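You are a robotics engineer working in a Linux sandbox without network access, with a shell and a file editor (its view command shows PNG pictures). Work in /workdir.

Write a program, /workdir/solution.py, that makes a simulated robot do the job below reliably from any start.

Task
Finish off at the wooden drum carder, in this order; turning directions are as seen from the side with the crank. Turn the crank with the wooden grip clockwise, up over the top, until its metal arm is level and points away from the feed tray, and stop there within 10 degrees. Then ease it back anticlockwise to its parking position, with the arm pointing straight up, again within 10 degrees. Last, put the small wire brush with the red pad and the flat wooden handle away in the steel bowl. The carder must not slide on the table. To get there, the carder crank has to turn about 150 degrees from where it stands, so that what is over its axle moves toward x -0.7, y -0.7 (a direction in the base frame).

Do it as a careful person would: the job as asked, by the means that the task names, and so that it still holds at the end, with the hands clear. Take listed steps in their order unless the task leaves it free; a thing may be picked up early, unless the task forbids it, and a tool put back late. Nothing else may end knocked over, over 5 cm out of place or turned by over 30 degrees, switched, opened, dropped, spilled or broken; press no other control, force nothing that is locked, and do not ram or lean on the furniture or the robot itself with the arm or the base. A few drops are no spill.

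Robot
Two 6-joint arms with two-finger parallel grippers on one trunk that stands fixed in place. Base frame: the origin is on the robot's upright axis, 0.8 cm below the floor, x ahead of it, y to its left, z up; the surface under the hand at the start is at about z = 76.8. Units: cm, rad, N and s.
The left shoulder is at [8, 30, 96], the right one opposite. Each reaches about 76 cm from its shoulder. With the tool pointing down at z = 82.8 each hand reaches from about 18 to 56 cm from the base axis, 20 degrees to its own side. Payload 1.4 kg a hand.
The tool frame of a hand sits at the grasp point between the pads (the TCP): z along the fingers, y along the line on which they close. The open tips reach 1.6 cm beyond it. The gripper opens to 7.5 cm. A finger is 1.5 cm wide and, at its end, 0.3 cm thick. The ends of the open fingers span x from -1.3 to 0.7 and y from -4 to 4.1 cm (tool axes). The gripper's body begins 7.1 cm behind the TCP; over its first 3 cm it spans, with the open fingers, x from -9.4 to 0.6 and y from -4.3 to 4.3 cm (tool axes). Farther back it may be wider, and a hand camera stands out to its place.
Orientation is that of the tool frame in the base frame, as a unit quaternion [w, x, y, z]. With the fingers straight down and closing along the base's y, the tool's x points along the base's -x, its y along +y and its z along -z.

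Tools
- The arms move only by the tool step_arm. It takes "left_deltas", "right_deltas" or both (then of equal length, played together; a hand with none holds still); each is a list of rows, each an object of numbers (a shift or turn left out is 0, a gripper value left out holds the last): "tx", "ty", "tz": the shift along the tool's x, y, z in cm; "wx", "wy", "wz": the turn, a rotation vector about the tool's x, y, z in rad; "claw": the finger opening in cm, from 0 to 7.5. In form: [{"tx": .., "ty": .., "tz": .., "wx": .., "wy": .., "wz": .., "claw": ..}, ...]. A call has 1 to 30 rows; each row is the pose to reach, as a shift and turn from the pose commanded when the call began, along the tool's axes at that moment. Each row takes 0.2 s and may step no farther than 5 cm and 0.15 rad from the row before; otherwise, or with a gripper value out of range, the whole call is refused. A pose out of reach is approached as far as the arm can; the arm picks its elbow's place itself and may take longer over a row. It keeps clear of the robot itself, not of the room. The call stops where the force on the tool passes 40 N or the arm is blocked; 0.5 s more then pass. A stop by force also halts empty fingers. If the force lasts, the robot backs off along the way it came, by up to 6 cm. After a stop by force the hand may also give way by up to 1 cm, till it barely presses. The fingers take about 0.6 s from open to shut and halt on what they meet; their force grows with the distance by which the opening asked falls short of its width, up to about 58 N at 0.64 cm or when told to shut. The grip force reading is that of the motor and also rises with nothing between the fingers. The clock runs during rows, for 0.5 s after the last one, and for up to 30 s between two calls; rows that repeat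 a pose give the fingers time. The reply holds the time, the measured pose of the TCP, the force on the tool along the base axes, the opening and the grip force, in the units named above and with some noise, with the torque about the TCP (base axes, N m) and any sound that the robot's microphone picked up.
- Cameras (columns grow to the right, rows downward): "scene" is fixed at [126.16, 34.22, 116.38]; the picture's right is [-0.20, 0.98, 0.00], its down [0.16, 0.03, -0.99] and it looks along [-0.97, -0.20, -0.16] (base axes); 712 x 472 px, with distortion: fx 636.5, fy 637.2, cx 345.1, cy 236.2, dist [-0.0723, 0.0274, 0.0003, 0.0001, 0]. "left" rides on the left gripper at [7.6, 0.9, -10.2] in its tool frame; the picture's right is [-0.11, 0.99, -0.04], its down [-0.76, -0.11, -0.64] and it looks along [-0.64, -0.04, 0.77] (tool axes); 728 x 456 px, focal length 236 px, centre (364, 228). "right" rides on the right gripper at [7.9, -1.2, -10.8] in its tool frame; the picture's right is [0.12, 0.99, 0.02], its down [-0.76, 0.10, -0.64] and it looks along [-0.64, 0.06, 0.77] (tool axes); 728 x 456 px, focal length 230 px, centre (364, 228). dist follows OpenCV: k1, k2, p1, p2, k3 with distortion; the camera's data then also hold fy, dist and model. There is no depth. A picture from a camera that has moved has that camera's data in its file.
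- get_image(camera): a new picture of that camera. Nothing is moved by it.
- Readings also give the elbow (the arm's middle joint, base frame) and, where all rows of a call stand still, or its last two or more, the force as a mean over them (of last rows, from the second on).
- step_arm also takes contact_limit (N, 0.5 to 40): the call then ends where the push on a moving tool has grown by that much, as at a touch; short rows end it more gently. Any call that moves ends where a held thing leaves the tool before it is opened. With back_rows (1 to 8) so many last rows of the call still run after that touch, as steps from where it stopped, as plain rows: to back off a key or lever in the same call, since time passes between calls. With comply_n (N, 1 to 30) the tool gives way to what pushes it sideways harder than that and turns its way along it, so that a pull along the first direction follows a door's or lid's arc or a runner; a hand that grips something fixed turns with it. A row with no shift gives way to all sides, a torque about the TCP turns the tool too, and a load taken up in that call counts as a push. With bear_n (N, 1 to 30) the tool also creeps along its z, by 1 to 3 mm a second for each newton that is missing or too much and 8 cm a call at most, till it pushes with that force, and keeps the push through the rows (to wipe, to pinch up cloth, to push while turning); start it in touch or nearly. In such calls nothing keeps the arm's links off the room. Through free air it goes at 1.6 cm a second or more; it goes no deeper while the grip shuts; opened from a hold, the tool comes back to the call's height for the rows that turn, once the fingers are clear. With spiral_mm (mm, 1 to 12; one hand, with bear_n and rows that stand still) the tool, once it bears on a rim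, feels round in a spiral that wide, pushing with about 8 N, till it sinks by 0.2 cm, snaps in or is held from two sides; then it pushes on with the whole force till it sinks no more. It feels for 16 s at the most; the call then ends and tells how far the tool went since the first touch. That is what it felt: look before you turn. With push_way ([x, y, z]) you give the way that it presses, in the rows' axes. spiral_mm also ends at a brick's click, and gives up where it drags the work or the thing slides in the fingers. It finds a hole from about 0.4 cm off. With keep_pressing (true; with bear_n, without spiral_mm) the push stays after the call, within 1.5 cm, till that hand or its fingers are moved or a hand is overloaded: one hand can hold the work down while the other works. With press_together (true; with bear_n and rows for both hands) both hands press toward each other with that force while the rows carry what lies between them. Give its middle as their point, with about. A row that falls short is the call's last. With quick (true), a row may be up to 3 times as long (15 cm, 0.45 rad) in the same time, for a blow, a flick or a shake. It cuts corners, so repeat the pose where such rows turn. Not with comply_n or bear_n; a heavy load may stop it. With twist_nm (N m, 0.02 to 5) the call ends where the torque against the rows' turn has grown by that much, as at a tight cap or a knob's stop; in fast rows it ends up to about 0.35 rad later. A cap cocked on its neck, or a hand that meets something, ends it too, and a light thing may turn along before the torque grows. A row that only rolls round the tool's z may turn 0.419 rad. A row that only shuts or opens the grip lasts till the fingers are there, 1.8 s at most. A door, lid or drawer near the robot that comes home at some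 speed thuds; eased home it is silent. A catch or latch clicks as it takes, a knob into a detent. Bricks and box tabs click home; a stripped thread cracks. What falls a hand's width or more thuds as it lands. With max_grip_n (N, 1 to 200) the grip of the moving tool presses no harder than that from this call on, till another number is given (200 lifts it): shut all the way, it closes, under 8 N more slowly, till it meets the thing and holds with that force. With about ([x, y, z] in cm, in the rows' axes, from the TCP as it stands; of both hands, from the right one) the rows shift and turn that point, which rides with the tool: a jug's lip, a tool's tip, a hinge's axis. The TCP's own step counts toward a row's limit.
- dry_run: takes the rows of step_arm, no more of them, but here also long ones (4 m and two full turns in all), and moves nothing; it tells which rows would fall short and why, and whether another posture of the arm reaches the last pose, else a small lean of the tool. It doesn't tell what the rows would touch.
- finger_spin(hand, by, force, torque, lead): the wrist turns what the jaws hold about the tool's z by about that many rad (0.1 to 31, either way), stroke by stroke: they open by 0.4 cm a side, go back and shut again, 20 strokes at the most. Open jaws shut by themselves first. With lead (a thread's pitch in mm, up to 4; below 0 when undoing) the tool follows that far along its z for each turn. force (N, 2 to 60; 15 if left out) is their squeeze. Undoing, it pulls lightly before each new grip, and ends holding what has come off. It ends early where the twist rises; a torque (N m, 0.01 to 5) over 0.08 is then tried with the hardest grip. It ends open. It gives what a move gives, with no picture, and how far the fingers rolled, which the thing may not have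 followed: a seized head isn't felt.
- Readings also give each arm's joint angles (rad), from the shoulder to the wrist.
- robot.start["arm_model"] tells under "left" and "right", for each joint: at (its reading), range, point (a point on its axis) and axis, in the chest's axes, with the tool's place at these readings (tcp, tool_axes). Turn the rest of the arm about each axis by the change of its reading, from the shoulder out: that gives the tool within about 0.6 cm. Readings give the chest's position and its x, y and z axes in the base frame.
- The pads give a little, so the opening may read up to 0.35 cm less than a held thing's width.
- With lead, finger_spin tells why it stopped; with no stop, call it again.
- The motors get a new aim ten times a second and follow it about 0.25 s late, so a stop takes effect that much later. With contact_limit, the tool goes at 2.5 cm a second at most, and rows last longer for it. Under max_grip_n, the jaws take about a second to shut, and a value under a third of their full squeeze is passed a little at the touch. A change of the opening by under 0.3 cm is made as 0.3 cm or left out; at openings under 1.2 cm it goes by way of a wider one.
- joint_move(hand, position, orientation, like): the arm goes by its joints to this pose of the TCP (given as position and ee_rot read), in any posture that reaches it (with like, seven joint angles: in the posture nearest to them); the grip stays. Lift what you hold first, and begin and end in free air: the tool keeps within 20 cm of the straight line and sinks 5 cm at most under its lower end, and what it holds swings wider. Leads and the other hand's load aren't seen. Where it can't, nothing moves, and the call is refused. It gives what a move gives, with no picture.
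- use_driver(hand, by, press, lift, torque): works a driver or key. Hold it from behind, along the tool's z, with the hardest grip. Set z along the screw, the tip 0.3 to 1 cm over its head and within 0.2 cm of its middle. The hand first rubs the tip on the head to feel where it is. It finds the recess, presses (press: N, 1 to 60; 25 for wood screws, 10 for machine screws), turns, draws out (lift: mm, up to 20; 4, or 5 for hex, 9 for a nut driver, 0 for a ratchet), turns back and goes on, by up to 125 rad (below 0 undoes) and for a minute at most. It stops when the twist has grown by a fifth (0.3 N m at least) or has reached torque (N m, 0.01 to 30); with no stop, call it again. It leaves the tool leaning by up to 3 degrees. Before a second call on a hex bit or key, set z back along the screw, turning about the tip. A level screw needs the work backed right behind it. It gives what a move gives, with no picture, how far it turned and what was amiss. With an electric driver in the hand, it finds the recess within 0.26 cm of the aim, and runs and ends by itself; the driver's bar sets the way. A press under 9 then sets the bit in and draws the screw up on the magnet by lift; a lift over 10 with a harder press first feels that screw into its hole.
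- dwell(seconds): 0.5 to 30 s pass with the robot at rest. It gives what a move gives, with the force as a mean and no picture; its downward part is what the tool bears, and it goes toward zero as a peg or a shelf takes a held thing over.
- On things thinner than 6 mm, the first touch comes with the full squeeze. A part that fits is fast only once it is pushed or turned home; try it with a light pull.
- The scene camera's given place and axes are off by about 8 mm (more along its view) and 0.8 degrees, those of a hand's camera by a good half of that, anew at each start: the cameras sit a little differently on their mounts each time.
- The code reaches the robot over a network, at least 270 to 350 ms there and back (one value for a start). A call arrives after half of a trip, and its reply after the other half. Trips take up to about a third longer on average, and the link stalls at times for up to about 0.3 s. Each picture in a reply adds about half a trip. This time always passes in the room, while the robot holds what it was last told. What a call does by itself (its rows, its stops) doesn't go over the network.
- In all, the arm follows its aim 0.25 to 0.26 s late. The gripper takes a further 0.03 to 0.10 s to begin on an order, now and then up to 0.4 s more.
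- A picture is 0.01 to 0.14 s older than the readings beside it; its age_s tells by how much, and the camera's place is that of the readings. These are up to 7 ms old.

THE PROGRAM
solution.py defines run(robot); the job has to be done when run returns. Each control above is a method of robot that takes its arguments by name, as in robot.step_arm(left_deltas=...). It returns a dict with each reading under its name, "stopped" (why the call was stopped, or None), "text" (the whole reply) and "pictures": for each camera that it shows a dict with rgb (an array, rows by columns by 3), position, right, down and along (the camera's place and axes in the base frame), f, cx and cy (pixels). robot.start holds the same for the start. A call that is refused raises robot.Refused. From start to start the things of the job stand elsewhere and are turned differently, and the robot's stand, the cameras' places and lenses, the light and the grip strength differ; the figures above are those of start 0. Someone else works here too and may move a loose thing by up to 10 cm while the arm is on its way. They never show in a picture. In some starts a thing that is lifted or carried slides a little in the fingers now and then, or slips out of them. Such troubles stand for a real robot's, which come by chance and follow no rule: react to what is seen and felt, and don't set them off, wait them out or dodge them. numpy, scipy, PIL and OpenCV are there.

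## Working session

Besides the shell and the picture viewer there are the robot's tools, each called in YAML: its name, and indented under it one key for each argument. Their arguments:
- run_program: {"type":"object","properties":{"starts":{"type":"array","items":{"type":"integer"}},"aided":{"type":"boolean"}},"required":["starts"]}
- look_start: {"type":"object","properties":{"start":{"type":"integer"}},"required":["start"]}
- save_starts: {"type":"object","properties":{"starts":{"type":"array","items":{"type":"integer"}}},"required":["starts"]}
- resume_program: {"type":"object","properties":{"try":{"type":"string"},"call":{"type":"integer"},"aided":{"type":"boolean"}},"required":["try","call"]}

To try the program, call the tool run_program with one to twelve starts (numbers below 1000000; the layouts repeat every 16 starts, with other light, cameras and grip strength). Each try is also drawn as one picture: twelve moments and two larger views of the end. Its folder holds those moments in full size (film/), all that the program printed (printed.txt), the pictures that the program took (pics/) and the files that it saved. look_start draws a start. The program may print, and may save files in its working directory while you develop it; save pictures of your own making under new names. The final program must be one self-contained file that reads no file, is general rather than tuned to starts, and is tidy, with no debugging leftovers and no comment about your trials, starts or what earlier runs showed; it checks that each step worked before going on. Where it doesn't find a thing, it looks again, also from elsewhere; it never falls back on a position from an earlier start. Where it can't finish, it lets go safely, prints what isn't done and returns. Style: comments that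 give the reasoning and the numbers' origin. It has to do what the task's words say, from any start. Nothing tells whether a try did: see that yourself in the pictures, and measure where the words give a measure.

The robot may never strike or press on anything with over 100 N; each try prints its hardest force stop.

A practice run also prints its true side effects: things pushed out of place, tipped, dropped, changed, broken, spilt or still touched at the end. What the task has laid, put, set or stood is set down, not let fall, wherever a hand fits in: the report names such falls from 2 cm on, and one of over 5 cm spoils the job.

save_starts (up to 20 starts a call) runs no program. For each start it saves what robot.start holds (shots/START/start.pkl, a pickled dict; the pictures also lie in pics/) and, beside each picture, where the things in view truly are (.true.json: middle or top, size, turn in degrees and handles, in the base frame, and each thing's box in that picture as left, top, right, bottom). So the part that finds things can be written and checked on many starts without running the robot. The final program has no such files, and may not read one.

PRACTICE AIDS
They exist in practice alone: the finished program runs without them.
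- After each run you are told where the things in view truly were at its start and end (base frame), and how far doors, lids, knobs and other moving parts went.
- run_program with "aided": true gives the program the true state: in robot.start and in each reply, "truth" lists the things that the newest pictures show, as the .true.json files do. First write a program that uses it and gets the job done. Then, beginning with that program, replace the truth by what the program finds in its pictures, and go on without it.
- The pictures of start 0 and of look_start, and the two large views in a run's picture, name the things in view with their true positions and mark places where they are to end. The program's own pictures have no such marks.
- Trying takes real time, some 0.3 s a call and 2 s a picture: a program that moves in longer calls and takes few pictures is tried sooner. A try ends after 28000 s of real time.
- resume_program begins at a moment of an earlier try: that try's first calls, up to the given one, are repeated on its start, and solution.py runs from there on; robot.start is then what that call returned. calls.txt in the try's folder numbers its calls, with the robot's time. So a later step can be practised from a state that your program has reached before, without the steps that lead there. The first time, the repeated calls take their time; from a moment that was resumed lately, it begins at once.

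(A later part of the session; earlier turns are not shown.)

```bash
cd /workdir && ls && wc -l src/*.py && cat src/a_head.py src/c_arm.py
```

```text
ba.py
dev.py
ed.py
ex1.py
ex2.py
ex3.py
ex4.py
harness.py
kin.py
mk.sh
mont.py
mot.py
ortho.py
p.sh
pics
rc.py
runs
rv.py
sheet.py
shots
solution.py
src
src_old
start0
su.py
summ.py
t1.py
t10.py
t2.py
t3.py
t4.py
t5.py
t6.py
t7.py
t8.py
t9.py
tb.py
tq.py
tr.py
v
   75 src/a_head.py
  245 src/b_vision.py
  155 src/c_arm.py
   95 src/d_room.py
  201 src/e_crank.py
  264 src/f_brush.py
   36 src/g_run.py
 1071 total
"""Finish off at the drum carder: turn the crank level, park it upright, put the brush in the bowl.

The crank faces the robot's left, so the left hand does the work. Each thing is found by fitting
its outline to a picture from that hand's camera, and is looked at again from close by just before
it is touched: there the camera shares the arm's errors, so they cancel.

Lengths are in cm and angles in rad.
"""
import itertools
from contextlib import suppress

import cv2
import numpy as np
from scipy.optimize import least_squares
from scipy.spatial.transform import Rotation

DEG = np.pi / 180
UP = np.array([0.0, 0.0, 1.0])


class Trouble(Exception):
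    """A step did not work; the message says what was seen or felt."""


# ---------------------------------------------------------------- poses (4 x 4 matrices)

def pose(shift=(0, 0, 0), turn=(0, 0, 0)):
    """The pose with this shift and rotation vector; arrays of them give an array of poses."""
    shift, turn = np.broadcast_arrays(np.asarray(shift, float), np.asarray(turn, float))
    result = np.zeros(shift.shape[:-1] + (4, 4))
    result[..., :3, :3] = Rotation.from_rotvec(turn.copy()).as_matrix()
    result[..., :3, 3] = shift
    result[..., 3, 3] = 1
    return result


def carry(frame, points):
    """Points given in a frame (or in each of several), expressed in that frame's parent."""
    return np.asarray(points, float) @ np.swapaxes(frame[..., :3, :3], -1, -2) + frame[..., None, :3, 3]


def unit(vectors):
    return vectors / (np.linalg.norm(vectors, axis=-1, keepdims=True) + 1e-9)


def inv(frame):
    return np.linalg.inv(frame)


def turn_of(frame):
    return Rotation.from_matrix(frame[..., :3, :3]).as_rotvec()


def yaw_of(frame):
    return np.arctan2(frame[1, 0], frame[0, 0])


def levelled(frame):
    return pose(frame[:3, 3], yaw_of(frame) * UP)


def apart(a, b):
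    return np.linalg.norm(a[..., :3, 3] - b[..., :3, 3], axis=-1)


def pointing(place, yaw, dip):
    """A tool pose: fingers toward yaw, dipped under the level, closing sideways, camera beneath."""
    return pose(place, yaw * UP) @ pose(turn=(0, 90 * DEG + dip, 0))


def grid(*values):
    """All combinations of the values, one to a row; three pairs give the corners of a box."""
    return np.array(list(itertools.product(*values)), float)


# ---------------------------------------------------------------- the arms

WIDE_OPEN = 7.5


class Arm:
    """One arm. Poses are meant as true ones: of the joints' readings plus their measured offsets.

    Moves are planned by the joints, so that every row on the way is within reach.
    """

    def __init__(self, robot, side):
        self.robot, self.side = robot, side
        model = robot.start["arm_model"][side]
        self.real = [k for k, axis in enumerate(model["axis"]) if any(axis)]
        self.home, self.points, self.axes, limits = (np.array(model[key], float)[self.real]
                                                     for key in ("at", "point", "axis", "range"))
        self.low, self.high = limits.T
        # The elbow is straight at about 0.25; keep it bent, and always the same way.
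        self.low[2] = 0.4
        self.chest = pose(robot.start["chest position"], turn_of(np.transpose(robot.start["chest axes"])))
        self.home_tool = pose(model["tcp"], turn_of(np.transpose(model["tool_axes"])))
        self.offsets, self.camera_skew = np.zeros(6), np.eye(4)
        self.note(robot.start)
        self.command = self.joints
        self.mount = inv(self.read_tool) @ camera_pose(robot.start["pictures"][side])

    def note(self, reply):
        self.joints = np.array(reply[f"{self.side}_joint angles"])[self.real]
        turn = Rotation.from_quat(np.roll(reply[f"{self.side}_ee_rot"], -1)).as_rotvec()
        self.read_tool = pose(reply[f"{self.side}_position"], turn)
        self.opening = reply[f"{self.side}_grip_width"]

    @property
    def tool(self):
        return self.forward(self.joints)

    def holds(self, width):
        """Whether the fingers stand at this width, given the pads' give and the spread of sizes."""
        return abs(self.opening - width) < 0.8

    def chain(self, angles):
        """The tool's pose, and a point on each joint's axis with that axis, at these angles."""
        frame, points, axes = self.chest, [], []
        for k, (point, axis) in enumerate(zip(self.points, self.axes)):
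            frame = frame @ pose(point, (angles[..., k, None] - self.home[k]) * axis) @ pose(-point)
            points.append(carry(frame, [point])[..., 0, :])
            axes.append(frame[..., :3, :3] @ axis)
        return frame @ self.home_tool, np.stack(points, -2), np.stack(axes, -2)

    def forward(self, joints):
        return self.chain(joints + self.offsets)[0]

    def solve(self, goals, lever=20):
        """Joint readings for each pose, and whether they reach it.

        A turn is weighed as the shift of a lever: as a rule the 20 cm from the wrist to the fingers.
        """
        goals = np.reshape(goals, (-1, 4, 4))
        joints = np.tile(self.home, (len(goals), 1))
        # Damped Newton steps of at most 0.4.
        for _ in range(30):
            tool, points, axes = self.chain(joints + self.offsets)
            miss = np.c_[goals[:, :3, 3] - tool[:, :3, 3], lever * turn_of(goals @ inv(tool))][..., None]
            slope = np.concatenate([np.cross(axes, tool[:, None, :3, 3] - points), lever * axes], -1)
            # A joint that is pulled against its end drops out, so that the others make up for it.
            slope[np.where((slope @ miss)[..., 0] > 0, joints >= self.high, joints <= self.low)] = 0
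            step = np.linalg.solve(slope @ np.swapaxes(slope, 1, 2) + 0.3 * np.eye(6), slope @ miss)[..., 0]
            step *= 0.4 / np.maximum(np.abs(step).max(1, keepdims=True), 0.4)
            joints = np.clip(joints + step, self.low, self.high)
        return joints, np.linalg.norm(miss, axis=(1, 2)) < 0.2

    def spare(self, joints):
        """The least travel left to any joint. The elbow's counts half: near straight it adds no reach."""
        return np.min(np.minimum(joints - self.low, self.high - joints) * (1, 1, 0.5, 1, 1, 1), -1)

    def reach(self, goal):
        """Joint readings for one pose; at the edge of the arm's reach the tool may lean by 10 degrees."""
        joints, reached = self.solve(goal)
        if not reached[0]:
            joints, _ = self.solve(goal, lever=8)
        miss = inv(goal) @ self.forward(joints[0])
        if np.linalg.norm(miss[:3, 3]) > 1.5 or np.linalg.norm(turn_of(miss)) > 10 * DEG:
            raise Trouble(f"the {self.side} hand does not reach {goal[:3, 3].round()}")
        return joints[0]

    def raised(self, tools, height):
        """Tool poses lifted, and tipped as the shoulder alone would tip them: that costs no reach."""
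        places = tools[..., :3, 3]
        out = (places - carry(self.chest, self.points[:1])[0]) * (1, 1, 0)
        # Within 45 cm of the shoulder there is reach to spare, so the tipping fades there.
        tip = np.cross(out, UP) * height / np.maximum(np.sum(out ** 2, -1, keepdims=True), 45 ** 2)
        return pose(places + height * UP, tip) @ pose(-places) @ tools

    def play(self, path, claw=None):
        """Command these joint readings, one to a row and 30 rows to a call."""
        path = np.clip(path, self.low, self.high)
        for first in range(0, len(path), 30):
            part = path[first:first + 30]
            steps = inv(self.chain(self.command)[0]) @ self.chain(part)[0]
            rows = [dict(zip(("tx", "ty", "tz", "wx", "wy", "wz"), row))
                    for row in np.c_[steps[:, :3, 3], turn_of(steps)].tolist()]
            if claw is not None:
                rows = [{**row, "claw": float(claw)} for row in rows]
            reply = self.robot.step_arm(**{f"{self.side}_deltas": rows})
            self.note(reply)
            # A call that stops or falls short leaves the robot's own command where the arm is.
            self.command = self.joints if reply["stopped"] or "out of reach" in reply["text"] else part[-1]
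            if reply["stopped"]:
                raise Trouble(f"the {self.side} arm was stopped ({reply['stopped']})")

    def glide(self, joints, pace=3.0):
        """Go straight to these joint readings, by at most pace cm and 0.1 rad of the tool a row."""
        tools = self.chain(np.linspace(self.command, joints, 11))[0]
        steps = inv(tools[:-1]) @ tools[1:]
        count = len(steps) * max(np.linalg.norm(steps[:, :3, 3], axis=1).max() / pace,
                                 np.linalg.norm(turn_of(steps), axis=1).max() / min(0.1, pace / 20))
        self.play(np.linspace(self.command, joints, int(count) + 2)[1:])

    def move(self, goal, pace=3.0):
        self.glide(self.reach(goal), pace)

    def settle(self, goal):
        """Friction leaves the joints short of their command, so add what they lack, to within 3 mm."""
        joints = self.reach(goal)
        for _ in range(4):
            if apart(self.tool, goal) < 0.3:
                break
            self.glide(self.command + np.clip(0.9 * (joints - self.joints), -0.04, 0.04))

    def touch_down(self, goal, above):
        """Sink from so far above goal till something bears the hand or its load; whether it does."""
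        lag, levels = self.command - self.joints, [np.inf, self.tool[2, 3]]
        for height in np.arange(above, -3.5, -0.4):
            self.glide(self.reach(pose(height * UP) @ goal) + lag, 0.6)
            levels.append(self.tool[2, 3])
            # Friction alone neither stalls the hand for two steps nor holds it back by 1 cm, which on
            # these soft joints is a touch of some 4 N.
            if levels[-3] - levels[-1] < 0.2 and levels[-1] > goal[2, 3] + height + 1:
                self.glide(self.joints + lag, 0.6)
                return True
        return False

    def grip(self, opening):
        """Set the fingers; the rows that stand still outlast the gripper's longest delay."""
        self.play([self.command] * 5, opening)

    def look(self):
        picture = self.robot.get_image(camera=self.side)["pictures"][self.side]
        view = View(picture, self.tool @ inv(self.read_tool) @ camera_pose(picture) @ self.camera_skew)
        for body in gripper_bodies(self.opening):
            view.hide(carry(self.tool, body))
        return view
```

```bash
cd /workdir && cat t10.py && cat mk.sh && cat ed.py
```

```text
from dev import *
class R:
    def __init__(s,st): s.start=st
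st,T=load(0);arm=Arm(R(st),'left');print(arm.low,arm.high)
rng=np.random.default_rng(0)
q=rng.uniform(np.maximum(arm.low,[-1.2,0,.4,-1.5,.3,-2]),np.minimum(arm.high,[1,1.6,2.4,1.6,2.8,2]),(2000,6));G=arm.forward(q)
j,r=arm.solve(G);print('ik ok',r.mean(),r[arm.spare(q)>.1].mean())
g=arm.forward(np.array([.35,1.25,.5,1.25,2.3,-1.6]))
for d in range(7):
    gg=pose((d*.94,d*.3,0))@g
    try: j=arm.reach(gg);m=inv(gg)@arm.forward(j);print(d,j,np.linalg.norm(m[:3,3]).round(2),(np.linalg.norm(turn_of(m))/DEG).round(1))
    except Trouble as t: print(d,t)
for s in range(16):
    st,T=load(s);c=Crank(arm,true_carder(T))
    print(s,[round(float(arm.spare(arm.solve([c.hold_pose(a,d*DEG) for a in (60*DEG,0.,LEVEL/2,LEVEL)])[0]).min()),2) for d in (30,22,14,10)],end='; ')
cat src/*.py harness.py > solution.py
def sub(f,*pairs):
    s=open(f).read()
    for a,b in zip(pairs[::2],pairs[1::2]):
        if isinstance(a,tuple):
            i=s.index(a[0]);j=s.index(a[1],i);s=s[:i]+b+s[j:]
        else:
            assert s.count(a)==1,(s.count(a),a);s=s.replace(a,b)
    open(f,'w').write(s)
```

```bash
cd /workdir && cat src/b_vision.py src/d_room.py
```

```text
# ---------------------------------------------------------------- outlines of the things

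# How the colour changes on stepping into an outline: weights of the change in log red, green and
# blue, and of the size of that change whichever way it goes. A difference of logs is the same
# under any brightness and colour cast.
WOOD = (1, 0, -1, 0)
NOT_WOOD = (-1, 0, 1, 0)
PALE_WOOD = (0.8, 0.7, -1.3, 0.15)
RED = (1.5, -1.5, 0, 0)
GREY = (-2, 2.05, 0, 0.3)
BRIGHT = (-0.3, 0.8, 0.3, 0.1)
DARK = (-0.3, -0.3, -0.2, 0.1)


class Outline:
    """Points on a thing's edges in its own frame, joined from parts as edges() makes them."""

    def __init__(self, *parts):
        self.points, self.along, self.inward, self.colour, self.bulge = map(np.concatenate, zip(*parts))

    def moved(self, frame):
        axes = frame[:3, :3].T
        return Outline((carry(frame, self.points), self.along @ axes, self.inward @ axes,
                        self.colour, self.bulge))


def edges(corners, colour, plane, spacing, bulge=0.0):
    """Samples of a line through corners in a plane's x and y, with the inside to its left.

    A rounded edge is given by its centre line: from any side it shows bulge farther out.
    """
    points, along = [], []
    corners = np.c_[corners, np.zeros(len(corners))]
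    for a, b in zip(corners, corners[1:]):
        length = np.linalg.norm(b - a)
        count = max(1, round(length / spacing))
        points += [a + (b - a) * (k + 0.5) / count for k in range(count)]
        along += [(b - a) / length] * count
    axes = plane[:3, :3].T
    return (carry(plane, points), along @ axes, np.cross(UP, along) @ axes,
            np.tile(colour, (len(points), 1)), np.full((len(points), 1), bulge))


def rectangle(x0, x1, y0, y1):
    return [(x0, y0), (x1, y0), (x1, y1), (x0, y1), (x0, y0)]


def arc(x, y, radius, pieces, start_deg=0, end_deg=360):
    angles = np.linspace(start_deg, end_deg, pieces + 1) * DEG
    return np.c_[x + radius * np.cos(angles), y + radius * np.sin(angles)]


def upright(y):
    return pose((0, y, 0), (90 * DEG, 0, 0))


def flat(z):
    return pose((0, 0, z))


# The figures below are the things' own dimensions, measured in pictures of them.

# The carder's origin is on the table under the axle, in the face of the side board with the crank;
# x runs toward the feed tray, y out toward the grip. Its parts: that board, the two metal straps
# and the maker's label on it, and the drum's cheek above it.
AXLE_HEIGHT = 13.5
CARDER = Outline(
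    edges([(-11.3, 15.6), (-14.9, 6.2), (-14.9, 0.6), (43.1, 0.6), (43.1, 10.8)], WOOD, upright(0), 1.2),
    edges(rectangle(7.75, 16.75, 8.9, 11.05), NOT_WOOD, upright(0.1), 0.9),
    edges(rectangle(7.75, 16.75, 2.15, 4.3), NOT_WOOD, upright(0.1), 0.9),
    edges(rectangle(21.35, 30.1, 5.85, 9.05), NOT_WOOD, upright(0), 0.9),
    edges(arc(0, AXLE_HEIGHT, 10.25, 14, 40, 145), WOOD, upright(-2.9), 2))

# The crank about its axle, pointing up: the hub, both edges of the metal arm, the cap on the grip.
CRANK_RADIUS = 8.5
CRANK = Outline(
    edges(arc(0, 0, 1.25, 10, 150, 390), NOT_WOOD, upright(2.4), 2),
    edges([(0.65, 1), (0.65, 6.5)], NOT_WOOD, upright(1.9), 0.5, bulge=0.3),
    edges([(-0.65, 6.5), (-0.65, 1)], NOT_WOOD, upright(1.9), 0.5, bulge=0.3),
    edges(arc(0, CRANK_RADIUS, 0.65, 10), NOT_WOOD, upright(11.75), 2))

# The bowl about the middle of its foot; BOWL_WALL is its section, as radius and height. It has two
# looks: in the light its rolled rim is a bright ring, in the hand's shadow just greyer than the table.
BOWL_WALL = np.array([(0, 0.2), (4.4, 0.2), (6.2, 1.1), (7.7, 2.8), (8.7, 5.3), (9.2, 9.3), (9.8, 9.4)])
RIM_RADIUS, RIM_HEIGHT = BOWL_WALL[-1]
LIT_BOWL = Outline(edges(arc(0, 0, RIM_RADIUS, 60), BRIGHT, flat(RIM_HEIGHT), 2),
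                   edges(arc(0, 0, 9.35, 40), DARK, flat(9.15), 2))
SHADED_BOWL = Outline(edges(arc(0, 0, RIM_RADIUS, 80), GREY, flat(RIM_HEIGHT), 2))

# The brush about the middle of its underside, head toward x: a board 21.5 long and 1.2 thick with
# rounded edges, 2.5 wide at the handle and 5.3 at the head, which carries the pad.
BRUSH_LENGTH = 21.5
HANDLE_WIDTH = 2.5
BOARD = [edges(corners, PALE_WOOD, flat(0.6), spacing, bulge=0.6) for corners, spacing in (
    ([(-10.15, -0.65), (3.3, -0.65), (3.3, -2.05), (10.15, -2.05), (10.15, 2.05), (3.3, 2.05), (3.3, 0.65),
      (-10.15, 0.65)], 0.7),
    ([(-10.15, 0.65), (-10.15, -0.65)], 0.2))]  # only the short end tells the length, so it counts more
BRUSH = Outline(*BOARD, edges(rectangle(3.2, 10.45, -2.3, 2.3), RED, flat(1.4), 0.6))
BRUSH_BACK = Outline(*BOARD)


# ---------------------------------------------------------------- finding outlines in a picture

# A fit counts as the thing itself where over half of what is in view of its outline lies on edges.
# Right where the thing is expected a chance match is unlikely, so there less will do.
FOUND = 0.55
CONFIRMED = 0.35


def share_of(votes, seen):
    """The mean vote of the points in view. A tenth of all count as misses, so no sliver scores high."""
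    return votes.mean(-1) / (seen.mean(-1) + 0.1)


def best_fit(fits):
    return max(fits, key=lambda fit: fit[1])


class View:
    """A hand camera's picture, where it was taken, and which pixels the gripper leaves free."""

    def __init__(self, picture, camera):
        self.camera = camera
        self.focal = picture["f"]
        self.centre = np.array([picture["cx"], picture["cy"]]) - 0.5
        # The added 15 of 255 keeps the grain of dark parts from passing for colour.
        self.log = np.log(np.asarray(picture["rgb"], np.float32) + 15)
        self.free = np.ones(self.log.shape[:2], np.float32)

    def project(self, points):
        local = (points - self.camera[:3, 3]) @ self.camera[:3, :3]
        return local[..., :2] / np.maximum(local[..., 2:], 0.5) * self.focal + self.centre

    def hide(self, corners):
        """Leave out what a convex body with these corners covers."""
        hull = cv2.convexHull(self.project(corners).astype(np.int32))
        cv2.fillConvexPoly(self.free, hull, 0)
        # The camera may sit 5 mm off its given place: 12 px either way at the fingers' distance.
        cv2.polylines(self.free, [hull], True, 0, 24)

    @staticmethod
    def sample(image, pixels):
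        places = pixels.reshape(-1, pixels.shape[-2], 2).astype(np.float32)
        return cv2.remap(image, places, None, cv2.INTER_LINEAR).reshape(pixels.shape[:-1] + (-1,))

    def lay(self, outline, frames):
        """The pixels of an outline's points and the unit normals toward its inside."""
        points, axes = carry(frames, outline.points), np.swapaxes(frames[..., :3, :3], -1, -2)
        along = outline.along @ axes
        across = unit(np.cross(along, points - self.camera[:3, 3]))
        across *= np.sign(np.sum(across * (outline.inward @ axes), -1, keepdims=True))
        points = points - outline.bulge * across
        pixels, ahead, within = (self.project(points + 0.1 * way) for way in (0, along, across))
        normals = unit((ahead - pixels)[..., ::-1] * (1, -1))
        return pixels, normals * np.sign(np.sum(normals * (within - pixels), -1, keepdims=True))

    def contrast(self, image, outline, pixels, step):
        """How much the colour changes the expected way across these pixels, and which are seen."""
        change = self.sample(image, pixels + step) - self.sample(image, pixels - step)
        seen = (self.sample(self.free, pixels + step) * self.sample(self.free, pixels - step))[..., 0] > 0.99
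        size = np.linalg.norm(change, axis=-1)
        return seen * (np.sum(change * outline.colour[:, :3], -1) + size * outline.colour[:, 3]), seen

    def match(self, outline, frames, slack_px):
        """A score under 1 for each pose; each point's vote saturates, so no glint can carry it."""
        image = cv2.GaussianBlur(self.log, (0, 0), slack_px / 2)
        scores = []
        for batch in np.array_split(frames, len(frames) // 2000 + 1):
            pixels, normals = self.lay(outline, batch)
            contrast, seen = self.contrast(image, outline, pixels, normals * slack_px)
            scores.append(share_of(contrast / (np.abs(contrast) + 0.25), seen))
        return np.concatenate(scores)

    def snap(self, outline, frame, guess, height_sd, tilt_sd):
        """Pull a pose onto the nearest edges, held loosely to the height and tilt of the guess.

        Returns the pose and the share of the outline's points in view that end on an edge.
        """
        image = cv2.GaussianBlur(self.log, (0, 0), 0.8)
        nudges = 1e-3 * np.eye(6)
        for reach_px in (10, 10, 7, 7, 5, 4, 3, 3, 3):
            pixels, normals = self.lay(outline, frame)
            offsets = np.arange(-reach_px, reach_px + 0.1, 0.25)[:, None]
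            contrast, seen = self.contrast(image, outline, pixels + offsets[..., None] * normals, 1.2 * normals)
            # The nearer of two like edges wins; a change of colour by a fifth is a full edge.
            gap = offsets[np.argmax(contrast * (1 - 0.3 * (offsets / reach_px) ** 2), 0), 0]
            strength = np.clip(contrast.max(0) / 0.2, 0, 1)
            nudged, _ = self.lay(outline, frame @ pose(nudges[:, :3], nudges[:, 3:]))
            slope = np.sum((nudged - pixels) * normals, -1).T / 1e-3
            *up, height = (inv(guess) @ frame)[2]
            sds = np.array([height_sd, tilt_sd, tilt_sd])
            hold = np.array([[*up, 0, 0, 0], [0, 0, 0, 0, -1, 0], [0, 0, 0, 1, 0, 0]]) / sds[:, None]
            owed = -np.array([height, up[0], up[1]]) / sds
            step = np.zeros(6)
            for _ in range(4):
                # Neighbouring points err together, so each counts as if it were 2 px unsure.
                weight = strength / (1 + ((gap - slope @ step) / (reach_px / 4)) ** 2) / 2 ** 2
                step = np.linalg.solve(slope.T * weight @ slope + hold.T @ hold + 0.05 * np.eye(6),
                                       slope.T * weight @ gap + hold.T @ owed)
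            frame = frame @ pose(step[:3], step[3:])
        return frame, share_of((strength > 0.4) & (np.abs(gap) < 1.5), seen.any(0))

    def find(self, outline, guess, spread, yaw_spread, height_sd, tilt_sd):
        """As snap, for a thing anywhere within spread and yaw_spread of the guess, in its plane."""
        random = np.random.default_rng(0)
        scale = np.array([spread, spread, 2 * height_sd, 1.5 * tilt_sd, 1.5 * tilt_sd, yaw_spread])

        def frames(tries):
            return guess @ pose(tries[:, :3], tries[:, 3:] * UP) @ pose(turn=tries[:, 3:] * (1, 1, 0))

        # Scatter ten tries to the square cm and a crowd within 2 cm of the guess, then breed from
        # the best with ever less jitter and slack.
        tries = random.uniform(-1, 1, (3000 + int(10 * (2 * spread) ** 2), 6)) * scale
        tries[:1000] *= 2 / spread
        jitter = np.minimum(scale / 2, (1.5, 1.5, 1, 0.03, 0.03, 0.15 if yaw_spread > 1 else 0.06))
        for slack_px, shrink in ((6, 1), (5, 0.7), (4, 0.4)):
            best = tries[np.argsort(-self.match(outline, frames(tries), slack_px))[:100]]
            brood = np.repeat(best, 20, 0) + random.normal(size=(2000, 6)) * jitter * shrink
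            tries = np.vstack([best, np.clip(brood, -scale, scale)])
        tries = tries[np.argsort(-self.match(outline, frames(tries), 3))]
        # Snap the six best that differ from each other by 2 cm or 0.2 rad.
        fits = []
        while len(tries) and len(fits) < 6:
            fits.append(self.snap(outline, frames(tries[:1])[0], guess, height_sd, tilt_sd))
            tries = tries[np.linalg.norm((tries - tries[0]) * (1, 1, 1, 10, 10, 10), axis=1) > 2]
        return best_fit(fits)


def camera_pose(picture):
    axes = np.column_stack([picture["right"], picture["down"], picture["along"]])
    return pose(picture["position"], turn_of(axes))


def gripper_bodies(opening):
    """Corners of the two wedge-shaped fingers and of the body behind them, in the tool's frame.

    The spans are those of the robot's data; a finger thickens to 2.4 at its root.
    """
    half = opening / 2
    finger = np.vstack([grid((-1.3, 0.7), (half, half + 0.3), [1.6]),
                        grid((-9.4, 0.6), (half, half + 2.4), [-6.5])])
    body = np.vstack([grid((-9.4, 0.6), (-4.3, 4.3), [-6.3]), grid((-9.4, 0), (-3.5, 3.5), [-11])])
    return finger, finger * (1, -1, 1), body


# ---------------------------------------------------------------- keeping clear

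# Balls (x, y, z, radius) that fill the brush: four in its head and a row along its handle.
BRUSH_BALLS = np.vstack([grid((5, 9.4), (-1.3, 1.3), [1.35], [1.35]), grid(range(-10, 4, 2), [0], [0.6], [1.2])])


def box_distance(points, low, high):
    beyond = np.maximum(np.subtract(low, points), points - high)
    return np.linalg.norm(np.maximum(beyond, 0), axis=-1) + np.minimum(beyond.max(-1), 0)


def bowl_distance(points, bowl):
    local = points - bowl[:3, 3]
    section = np.stack([np.linalg.norm(local[..., :2], axis=-1), local[..., 2]], -1)
    offsets, sides = section[..., None, :] - BOWL_WALL[:-1], np.diff(BOWL_WALL, axis=0)
    share = np.clip(np.sum(offsets * sides, -1) / np.sum(sides ** 2, -1), 0, 1)
    return np.linalg.norm(offsets - share[..., None] * sides, axis=-1).min(-1)


class Bench:
    """Moves the arm among what stands about: table, carder, robot and, once it is found, the bowl."""

    def __init__(self, arm, carder):
        self.arm, self.carder, self.bowl = arm, carder, None
        # The tool's pose in the brush's frame while the brush is carried.
        self.grasp = None

    def gaps(self, joints, opening, grasp=None):
        """For each set of joint readings, how far each ball of the arm and its load is from all else."""
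        half = opening / 2
        # Balls that fill gripper_bodies(), the wrist's motors behind them and the camera.
        finger = np.vstack([(-0.3, half + 0.2, 0.8, 0.8), grid((-3.5, -0.5), [half + 0.6], [-2.4], [1.2]),
                            grid((-8, -0.8), [half + 1], [-6.8], [1.6]), grid([-8.2], [3.2], (-7.8, -10), [1.6])])
        wrist = [(-4.4, 0, -10, 4.3), (-4.4, 0, -15, 4), (-9.5, 0, -16.6, 4.5), (*self.arm.mount[:3, 3], 2.5)]
        balls = np.vstack([finger, finger * (1, -1, 1, 1), wrist])
        if grasp is not None:
            balls = np.vstack([balls, np.c_[carry(inv(grasp), BRUSH_BALLS[:, :3]), BRUSH_BALLS[:, 3]]])
        tools, points, _ = self.arm.chain(joints + self.arm.offsets)
        forearm = np.linspace(points[:, 3], points[:, 2], 5, axis=1)
        centres, radii = np.concatenate([carry(tools, balls[:, :3]), forearm], 1), np.r_[balls[:, 3], [4.5] * 5]
        local = carry(inv(self.carder), centres)
        distances = [np.where(radii < 1, np.inf, local[..., 2]),  # the table, which fingertips may touch
                     box_distance(local, (-15, -27, 0), (43, 0.5, 17)),  # the carder's frame
                     box_distance(local, (-11, -25, 0), (11, -2, 25)),  # its drum
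                     box_distance(local, (-1.5, 0, 20.5), (1.5, 12, 23.5)),  # its grip, parked
                     box_distance(centres, (-10, -44, 78), (19, 44, 86))]  # the beam under the shoulders
        if self.bowl is not None:
            distances.append(bowl_distance(centres, self.bowl))
        return np.min(distances, 0) - radii

    def strain(self, tools, opening, rise=0):
        """A cost for being at each tool pose and rise above it; infinite where that is unsafe."""
        arm, cost = self.arm, np.zeros(len(tools))
        for height in {0, rise}:
            fit = np.isfinite(cost)
            if fit.any():
                joints, reached = arm.solve(arm.raised(tools[fit], height))
                gap, spare = self.gaps(joints, opening).min(1), arm.spare(joints)
                # Places are known to about 1 cm: 2.5 cm of room and 0.25 rad of travel are ample.
                tight = np.maximum(2.5 - gap, 0) ** 2 + (10 * np.maximum(0.25 - spare, 0)) ** 2
                cost[fit] += np.where(reached & (gap > 0.8) & (spare > 0.04), tight, np.inf)
        return cost

    def travel(self, goal, pace=3.0):
        """Go to goal straight, or by a bend of a hand's width where that leaves more room."""
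        arm = self.arm
        start, end = arm.command, arm.reach(goal)
        anchors = arm.forward(np.linspace(start, end, 3))[:, None]
        bends, reached = arm.solve(pose(grid((-6, 0, 6), (-6, 0, 6), (1, 8))) @ anchors)
        vias = np.vstack([(start + end) / 2, bends[reached]])
        paths = np.concatenate([np.linspace(start, vias, 20, axis=1), np.linspace(vias, end, 20, axis=1)], 1)
        gaps = self.gaps(paths.reshape(-1, 6), arm.opening, self.grasp).reshape(len(vias), 40, -1)
        # Each part is to keep 3 cm away, or at least as far as it is at the way's ends.
        lack = np.max(np.minimum(3, np.minimum(gaps[:, :1], gaps[:, -1:])) - gaps, (1, 2)).clip(0)
        lengths = np.linalg.norm(np.diff(paths, axis=1), axis=2).sum(1)
        best = np.argmin(lack ** 2 + 2 * lengths)
        if lack[best] > 2.5:
            raise Trouble(f"there is no clear way to {goal[:3, 3].round()}")
        if best:
            arm.glide(vias[best], pace)
        arm.glide(end, pace)

    def look_at(self, spot):
        """A view with this spot in the free part of the picture, from as steep as the arm allows."""
        ways = grid((0, -25, 25, -50, 50), (85, 75, 65, 55, 45)) * DEG
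        heading = yaw_of(self.carder) - 90 * DEG
        # From 30 cm the whole bowl fits between the fingertips and the picture's edge.
        tools = np.array([pointing(spot, heading + swing, dip) for swing, dip in ways]) @ pose((2, 0, -30))
        costs = self.strain(tools, WIDE_OPEN) + np.abs(ways[:, 0]) - 4 * ways[:, 1]
        if not np.isfinite(costs.min()):
            raise Trouble(f"there is no place to see {spot.round()} from")
        self.travel(tools[costs.argmin()])
        return self.arm.look()
```

```bash
cd /workdir && cat src/e_crank.py
```

```text
# ---------------------------------------------------------------- the carder and its crank

# The crank's angle counts from upright toward the feed tray, which is anticlockwise as seen from
# the crank's side. Going down from the tray's side to LEVEL is thus clockwise, over the top.
LEVEL = -90 * DEG
PARKED = 0.0
# The task allows 10 degrees; 4 of them are kept for the error of the angle as it is seen.
ANGLE_TOLERANCE = 6 * DEG
# The wooden grip is thickest this far out from the side board, and is held there.
GRIP_OUT = 8.3
GRIP_WIDTH = 2.7
# From the robot's data; it only centres the first search.
ROUGH_TABLE_HEIGHT = 76.8


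def facing(carder, place, dip, swing=0.0):
    """A tool pose at a place in the carder's frame, with the fingers toward its side board."""
    return carder @ pointing(place, swing - 90 * DEG, dip)


def outward(angle):
    """The direction of the crank's arm in the carder's frame."""
    return np.stack([np.sin(angle), 0 * angle, np.cos(angle)], -1)


def first_sight(arm):
    """Look for the carder from high over the table's near edge, anywhere ahead within reach."""
    for place, yaw, dip in (((34, 14, 108), -38, 45), ((36, 4, 106), -45, 42), ((36, 24, 108), -15, 42)):
        arm.move(pointing(place, yaw * DEG, dip * DEG))
        view = arm.look()
        # The crank's top is to go toward (-0.7, -0.7), so the tray lies toward about 45 degrees.
        guesses = [pose((62, y, ROUGH_TABLE_HEIGHT), 45 * DEG * UP) for y in (-28, -2)]
        carder, share = best_fit(view.find(CARDER, guess, 20, 30 * DEG, 4, 4 * DEG) for guess in guesses)
        if share > FOUND:
            return view, carder
    raise Trouble("the carder is not to be seen")


def calibrate(arm, sightings):
    """Fit the arm's errors so that all sightings show one level carder, and return its pose.

    A sighting is the joints' readings and the carder's pose in the camera's frame.
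    """
    marks = CARDER.points[::8]
    joints, relatives = map(np.array, zip(*sightings))
    seen = unit(carry(relatives, marks))
    first = levelled(arm.forward(joints[-1]) @ arm.mount @ relatives[-1])
    # The readings' error of 2 to 6 degrees is laid mostly on the light wrist joints; the last
    # three figures are for the camera on its bracket. A mark's bearing is good to 1 degree.
    usual = np.array([0.6, 0.8, 1.2, 4, 1.5, 2, 0.5, 0.5, 0.5]) * DEG

    def misfit(values):
        cameras = arm.chain(joints + values[:6])[0] @ arm.mount @ pose(turn=values[6:9])
        carder = first @ pose(values[9:12], values[12] * UP)
        return np.r_[np.ravel(unit(carry(inv(cameras) @ carder, marks)) - seen) / DEG, values[:9] / usual]

    values = least_squares(misfit, np.zeros(13)).x
    arm.offsets, arm.camera_skew = values[:6], pose(turn=values[6:9])
    return first @ pose(values[9:12], values[12] * UP)


def find_carder(arm):
    """The carder's pose, from three sightings in unlike postures that also calibrate the arm."""
    view, carder = first_sight(arm)
    sightings = [(arm.joints, inv(view.camera) @ carder)]
    carder = calibrate(arm, sightings)
    # All these places are a good 10 cm beyond the grip's end and well above the bowl.
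    for place, dip, swing in (((-6, 26, 30), 45, 15), ((10, 25, 27), 30, -10),
                              ((2, 30, 30), 38, 5), ((-2, 24, 27), 32, 10)):
        arm.move(facing(carder, place, dip * DEG, swing * DEG))
        view = arm.look()
        seen, share = view.find(CARDER, carder, 4, 5 * DEG, 2, 3 * DEG)
        if share > FOUND:
            sightings.append((arm.joints, inv(view.camera) @ seen))
            carder = calibrate(arm, sightings)
        if len(sightings) == 3:
            return carder
    raise Trouble("the carder is not where it first seemed to be")


class Crank:
    """The crank as last seen or felt. Its grip spins freely, so the hand keeps one attitude."""

    def __init__(self, arm, carder):
        self.arm, self.carder = arm, carder
        self.angle = None
        self.at_grip = False

    def see(self):
        """Take the carder's pose and the crank's angle from a new picture; whether it shows them."""
        view = self.arm.look()
        seen, share = view.find(CARDER, self.carder, 3, 4 * DEG, 1, 1.5 * DEG)
        angles = np.arange(-180, 180, 0.5) * DEG
        scores = view.match(CRANK, seen @ pose((0, 0, AXLE_HEIGHT), np.outer(angles, (0, 1, 0))), 2)
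        # Wood grain and straps can match the hub or one edge, a third of the crank's outline.
        if share < FOUND or scores.max() < 0.33:
            return False
        # Levelling about the middle of the grip's circle keeps that where the camera has it.
        middle = np.array([0, GRIP_OUT, AXLE_HEIGHT])
        self.carder, self.angle = levelled(seen @ pose(middle)) @ pose(-middle), angles[scores.argmax()]
        return True

    def find(self):
        """As see, for a free hand: it also tries from above and from either side of the axle."""
        if self.see():
            return
        for place, swing in (((0, 24, 28), 0), ((8, 24, 26), -10), ((-6, 24, 26), 15)):
            self.arm.move(facing(self.carder, place, 30 * DEG, swing * DEG))
            if self.see():
                return
        raise Trouble("the crank is not to be seen")

    def hold_pose(self, angle, dip):
        """Where the tool holds the grip: 0.5 cm toward the camera, as the pads widen the other way."""
        place = (0, GRIP_OUT, AXLE_HEIGHT) + CRANK_RADIUS * outward(angle)
        return facing(self.carder, place, dip) @ pose((0.5, 0, 0))

    def take(self):
        arm = self.arm
        self.find()
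        # The steeper the hand, the higher its camera passes over the table; the wrist limits that.
        for dip in np.arange(30, 9, -4) * DEG:
            joints, _ = arm.solve([self.hold_pose(angle, dip) for angle in (self.angle, PARKED, LEVEL / 2, LEVEL)])
            if arm.spare(joints).min() > 0.25:
                break
        arm.move(self.hold_pose(self.angle, dip) @ pose((0, 0, -9)))
        if not self.see():
            raise Trouble("the crank does not show in front of the hand")
        hold = self.hold_pose(self.angle, dip)
        self.at_grip = True
        arm.move(hold @ pose((0, 0, -6)), 1.5)
        arm.move(hold, 1)
        arm.settle(hold)
        arm.grip(0)
        if not arm.holds(GRIP_WIDTH):
            raise Trouble("the fingers missed the crank's grip")
        self.see()

    def release(self):
        """Open and draw back till the fingertips are well off the grip's end."""
        if self.at_grip:
            self.arm.glide(self.arm.joints, 0.5)
            self.arm.grip(WIDE_OPEN)
            self.arm.move(self.arm.tool @ pose((0, 0, -9)), 1.5)
            self.at_grip = False

    @staticmethod
    def circle(track, expected):
        """Centre and radius through the hand's places, given their errors and those of what is expected."""
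        def misfit(values):
            off = np.linalg.norm((track - values[:3])[:, ::2], axis=1) - values[3]
            return np.r_[off / 0.15, (values[:3] - expected) / 0.3, (values[3] - CRANK_RADIUS) / 0.15]

        values = least_squares(misfit, np.r_[expected, CRANK_RADIUS]).x
        return values[:3], values[3]

    def turn_to(self, goal):
        """Lead the held grip round its circle, pushing only along it so that the carder stays put."""
        arm, way = self.arm, np.sign(goal - self.angle)
        hand = inv(self.carder) @ arm.tool
        track = [hand[:3, 3]]
        expected = track[0] - CRANK_RADIUS * outward(self.angle)
        centre, radius, lead = expected, CRANK_RADIUS, 0.5
        for _ in range(40):
            left = way * (goal - self.angle)
            if left < 1.5 * DEG:
                break
            # Strokes of half what is left ease in without overshooting; a row turns 3 degrees.
            sweep = min(25 * DEG, left / 2)
            angles = self.angle + way * np.linspace(0, sweep, int(sweep / (3 * DEG)) + 3)[1:]
            places = centre + radius * outward(angles) + lead * outward(angles + way * 90 * DEG)
            arm.play(arm.solve(self.carder @ pose(places, turn_of(hand)))[0])
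            if not arm.holds(GRIP_WIDTH):
                raise Trouble("the crank's grip slipped from the fingers")
            track.append((inv(self.carder) @ arm.tool)[:3, 3])
            centre, radius = self.circle(np.array(track), expected)
            self.angle = np.arctan2(*(track[-1] - centre)[::2])
            # The soft arm only pushes as its command leads, by some 3 N a cm; 25 N would be forcing it.
            lead += 0.8 * radius * way * (angles[-1] - self.angle)
            if lead > 8:
                raise Trouble("the crank does not give")
        # Take the push off and stand, so that this is a real stop.
        arm.glide(arm.joints, 0.5)
        arm.note(arm.robot.dwell(seconds=1.5))

    def set_to(self, goal, keep_hold):
        """Turn to goal and see that the crank stands there, with the hand off it unless keep_hold."""
        if not self.at_grip:
            self.take()
        way = np.sign(goal - self.angle)
        self.turn_to(goal)
        # Play in the wrist leaves the crank a little behind what the joints read.
        if self.see() and way * (goal - self.angle) > 2 * DEG:
            self.turn_to(goal)
        if not (keep_hold and self.see()):
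            self.release()
            self.find()
        if abs(self.angle - goal) > ANGLE_TOLERANCE:
            raise Trouble(f"the crank stands {abs(self.angle - goal) / DEG:.0f} degrees off")
```

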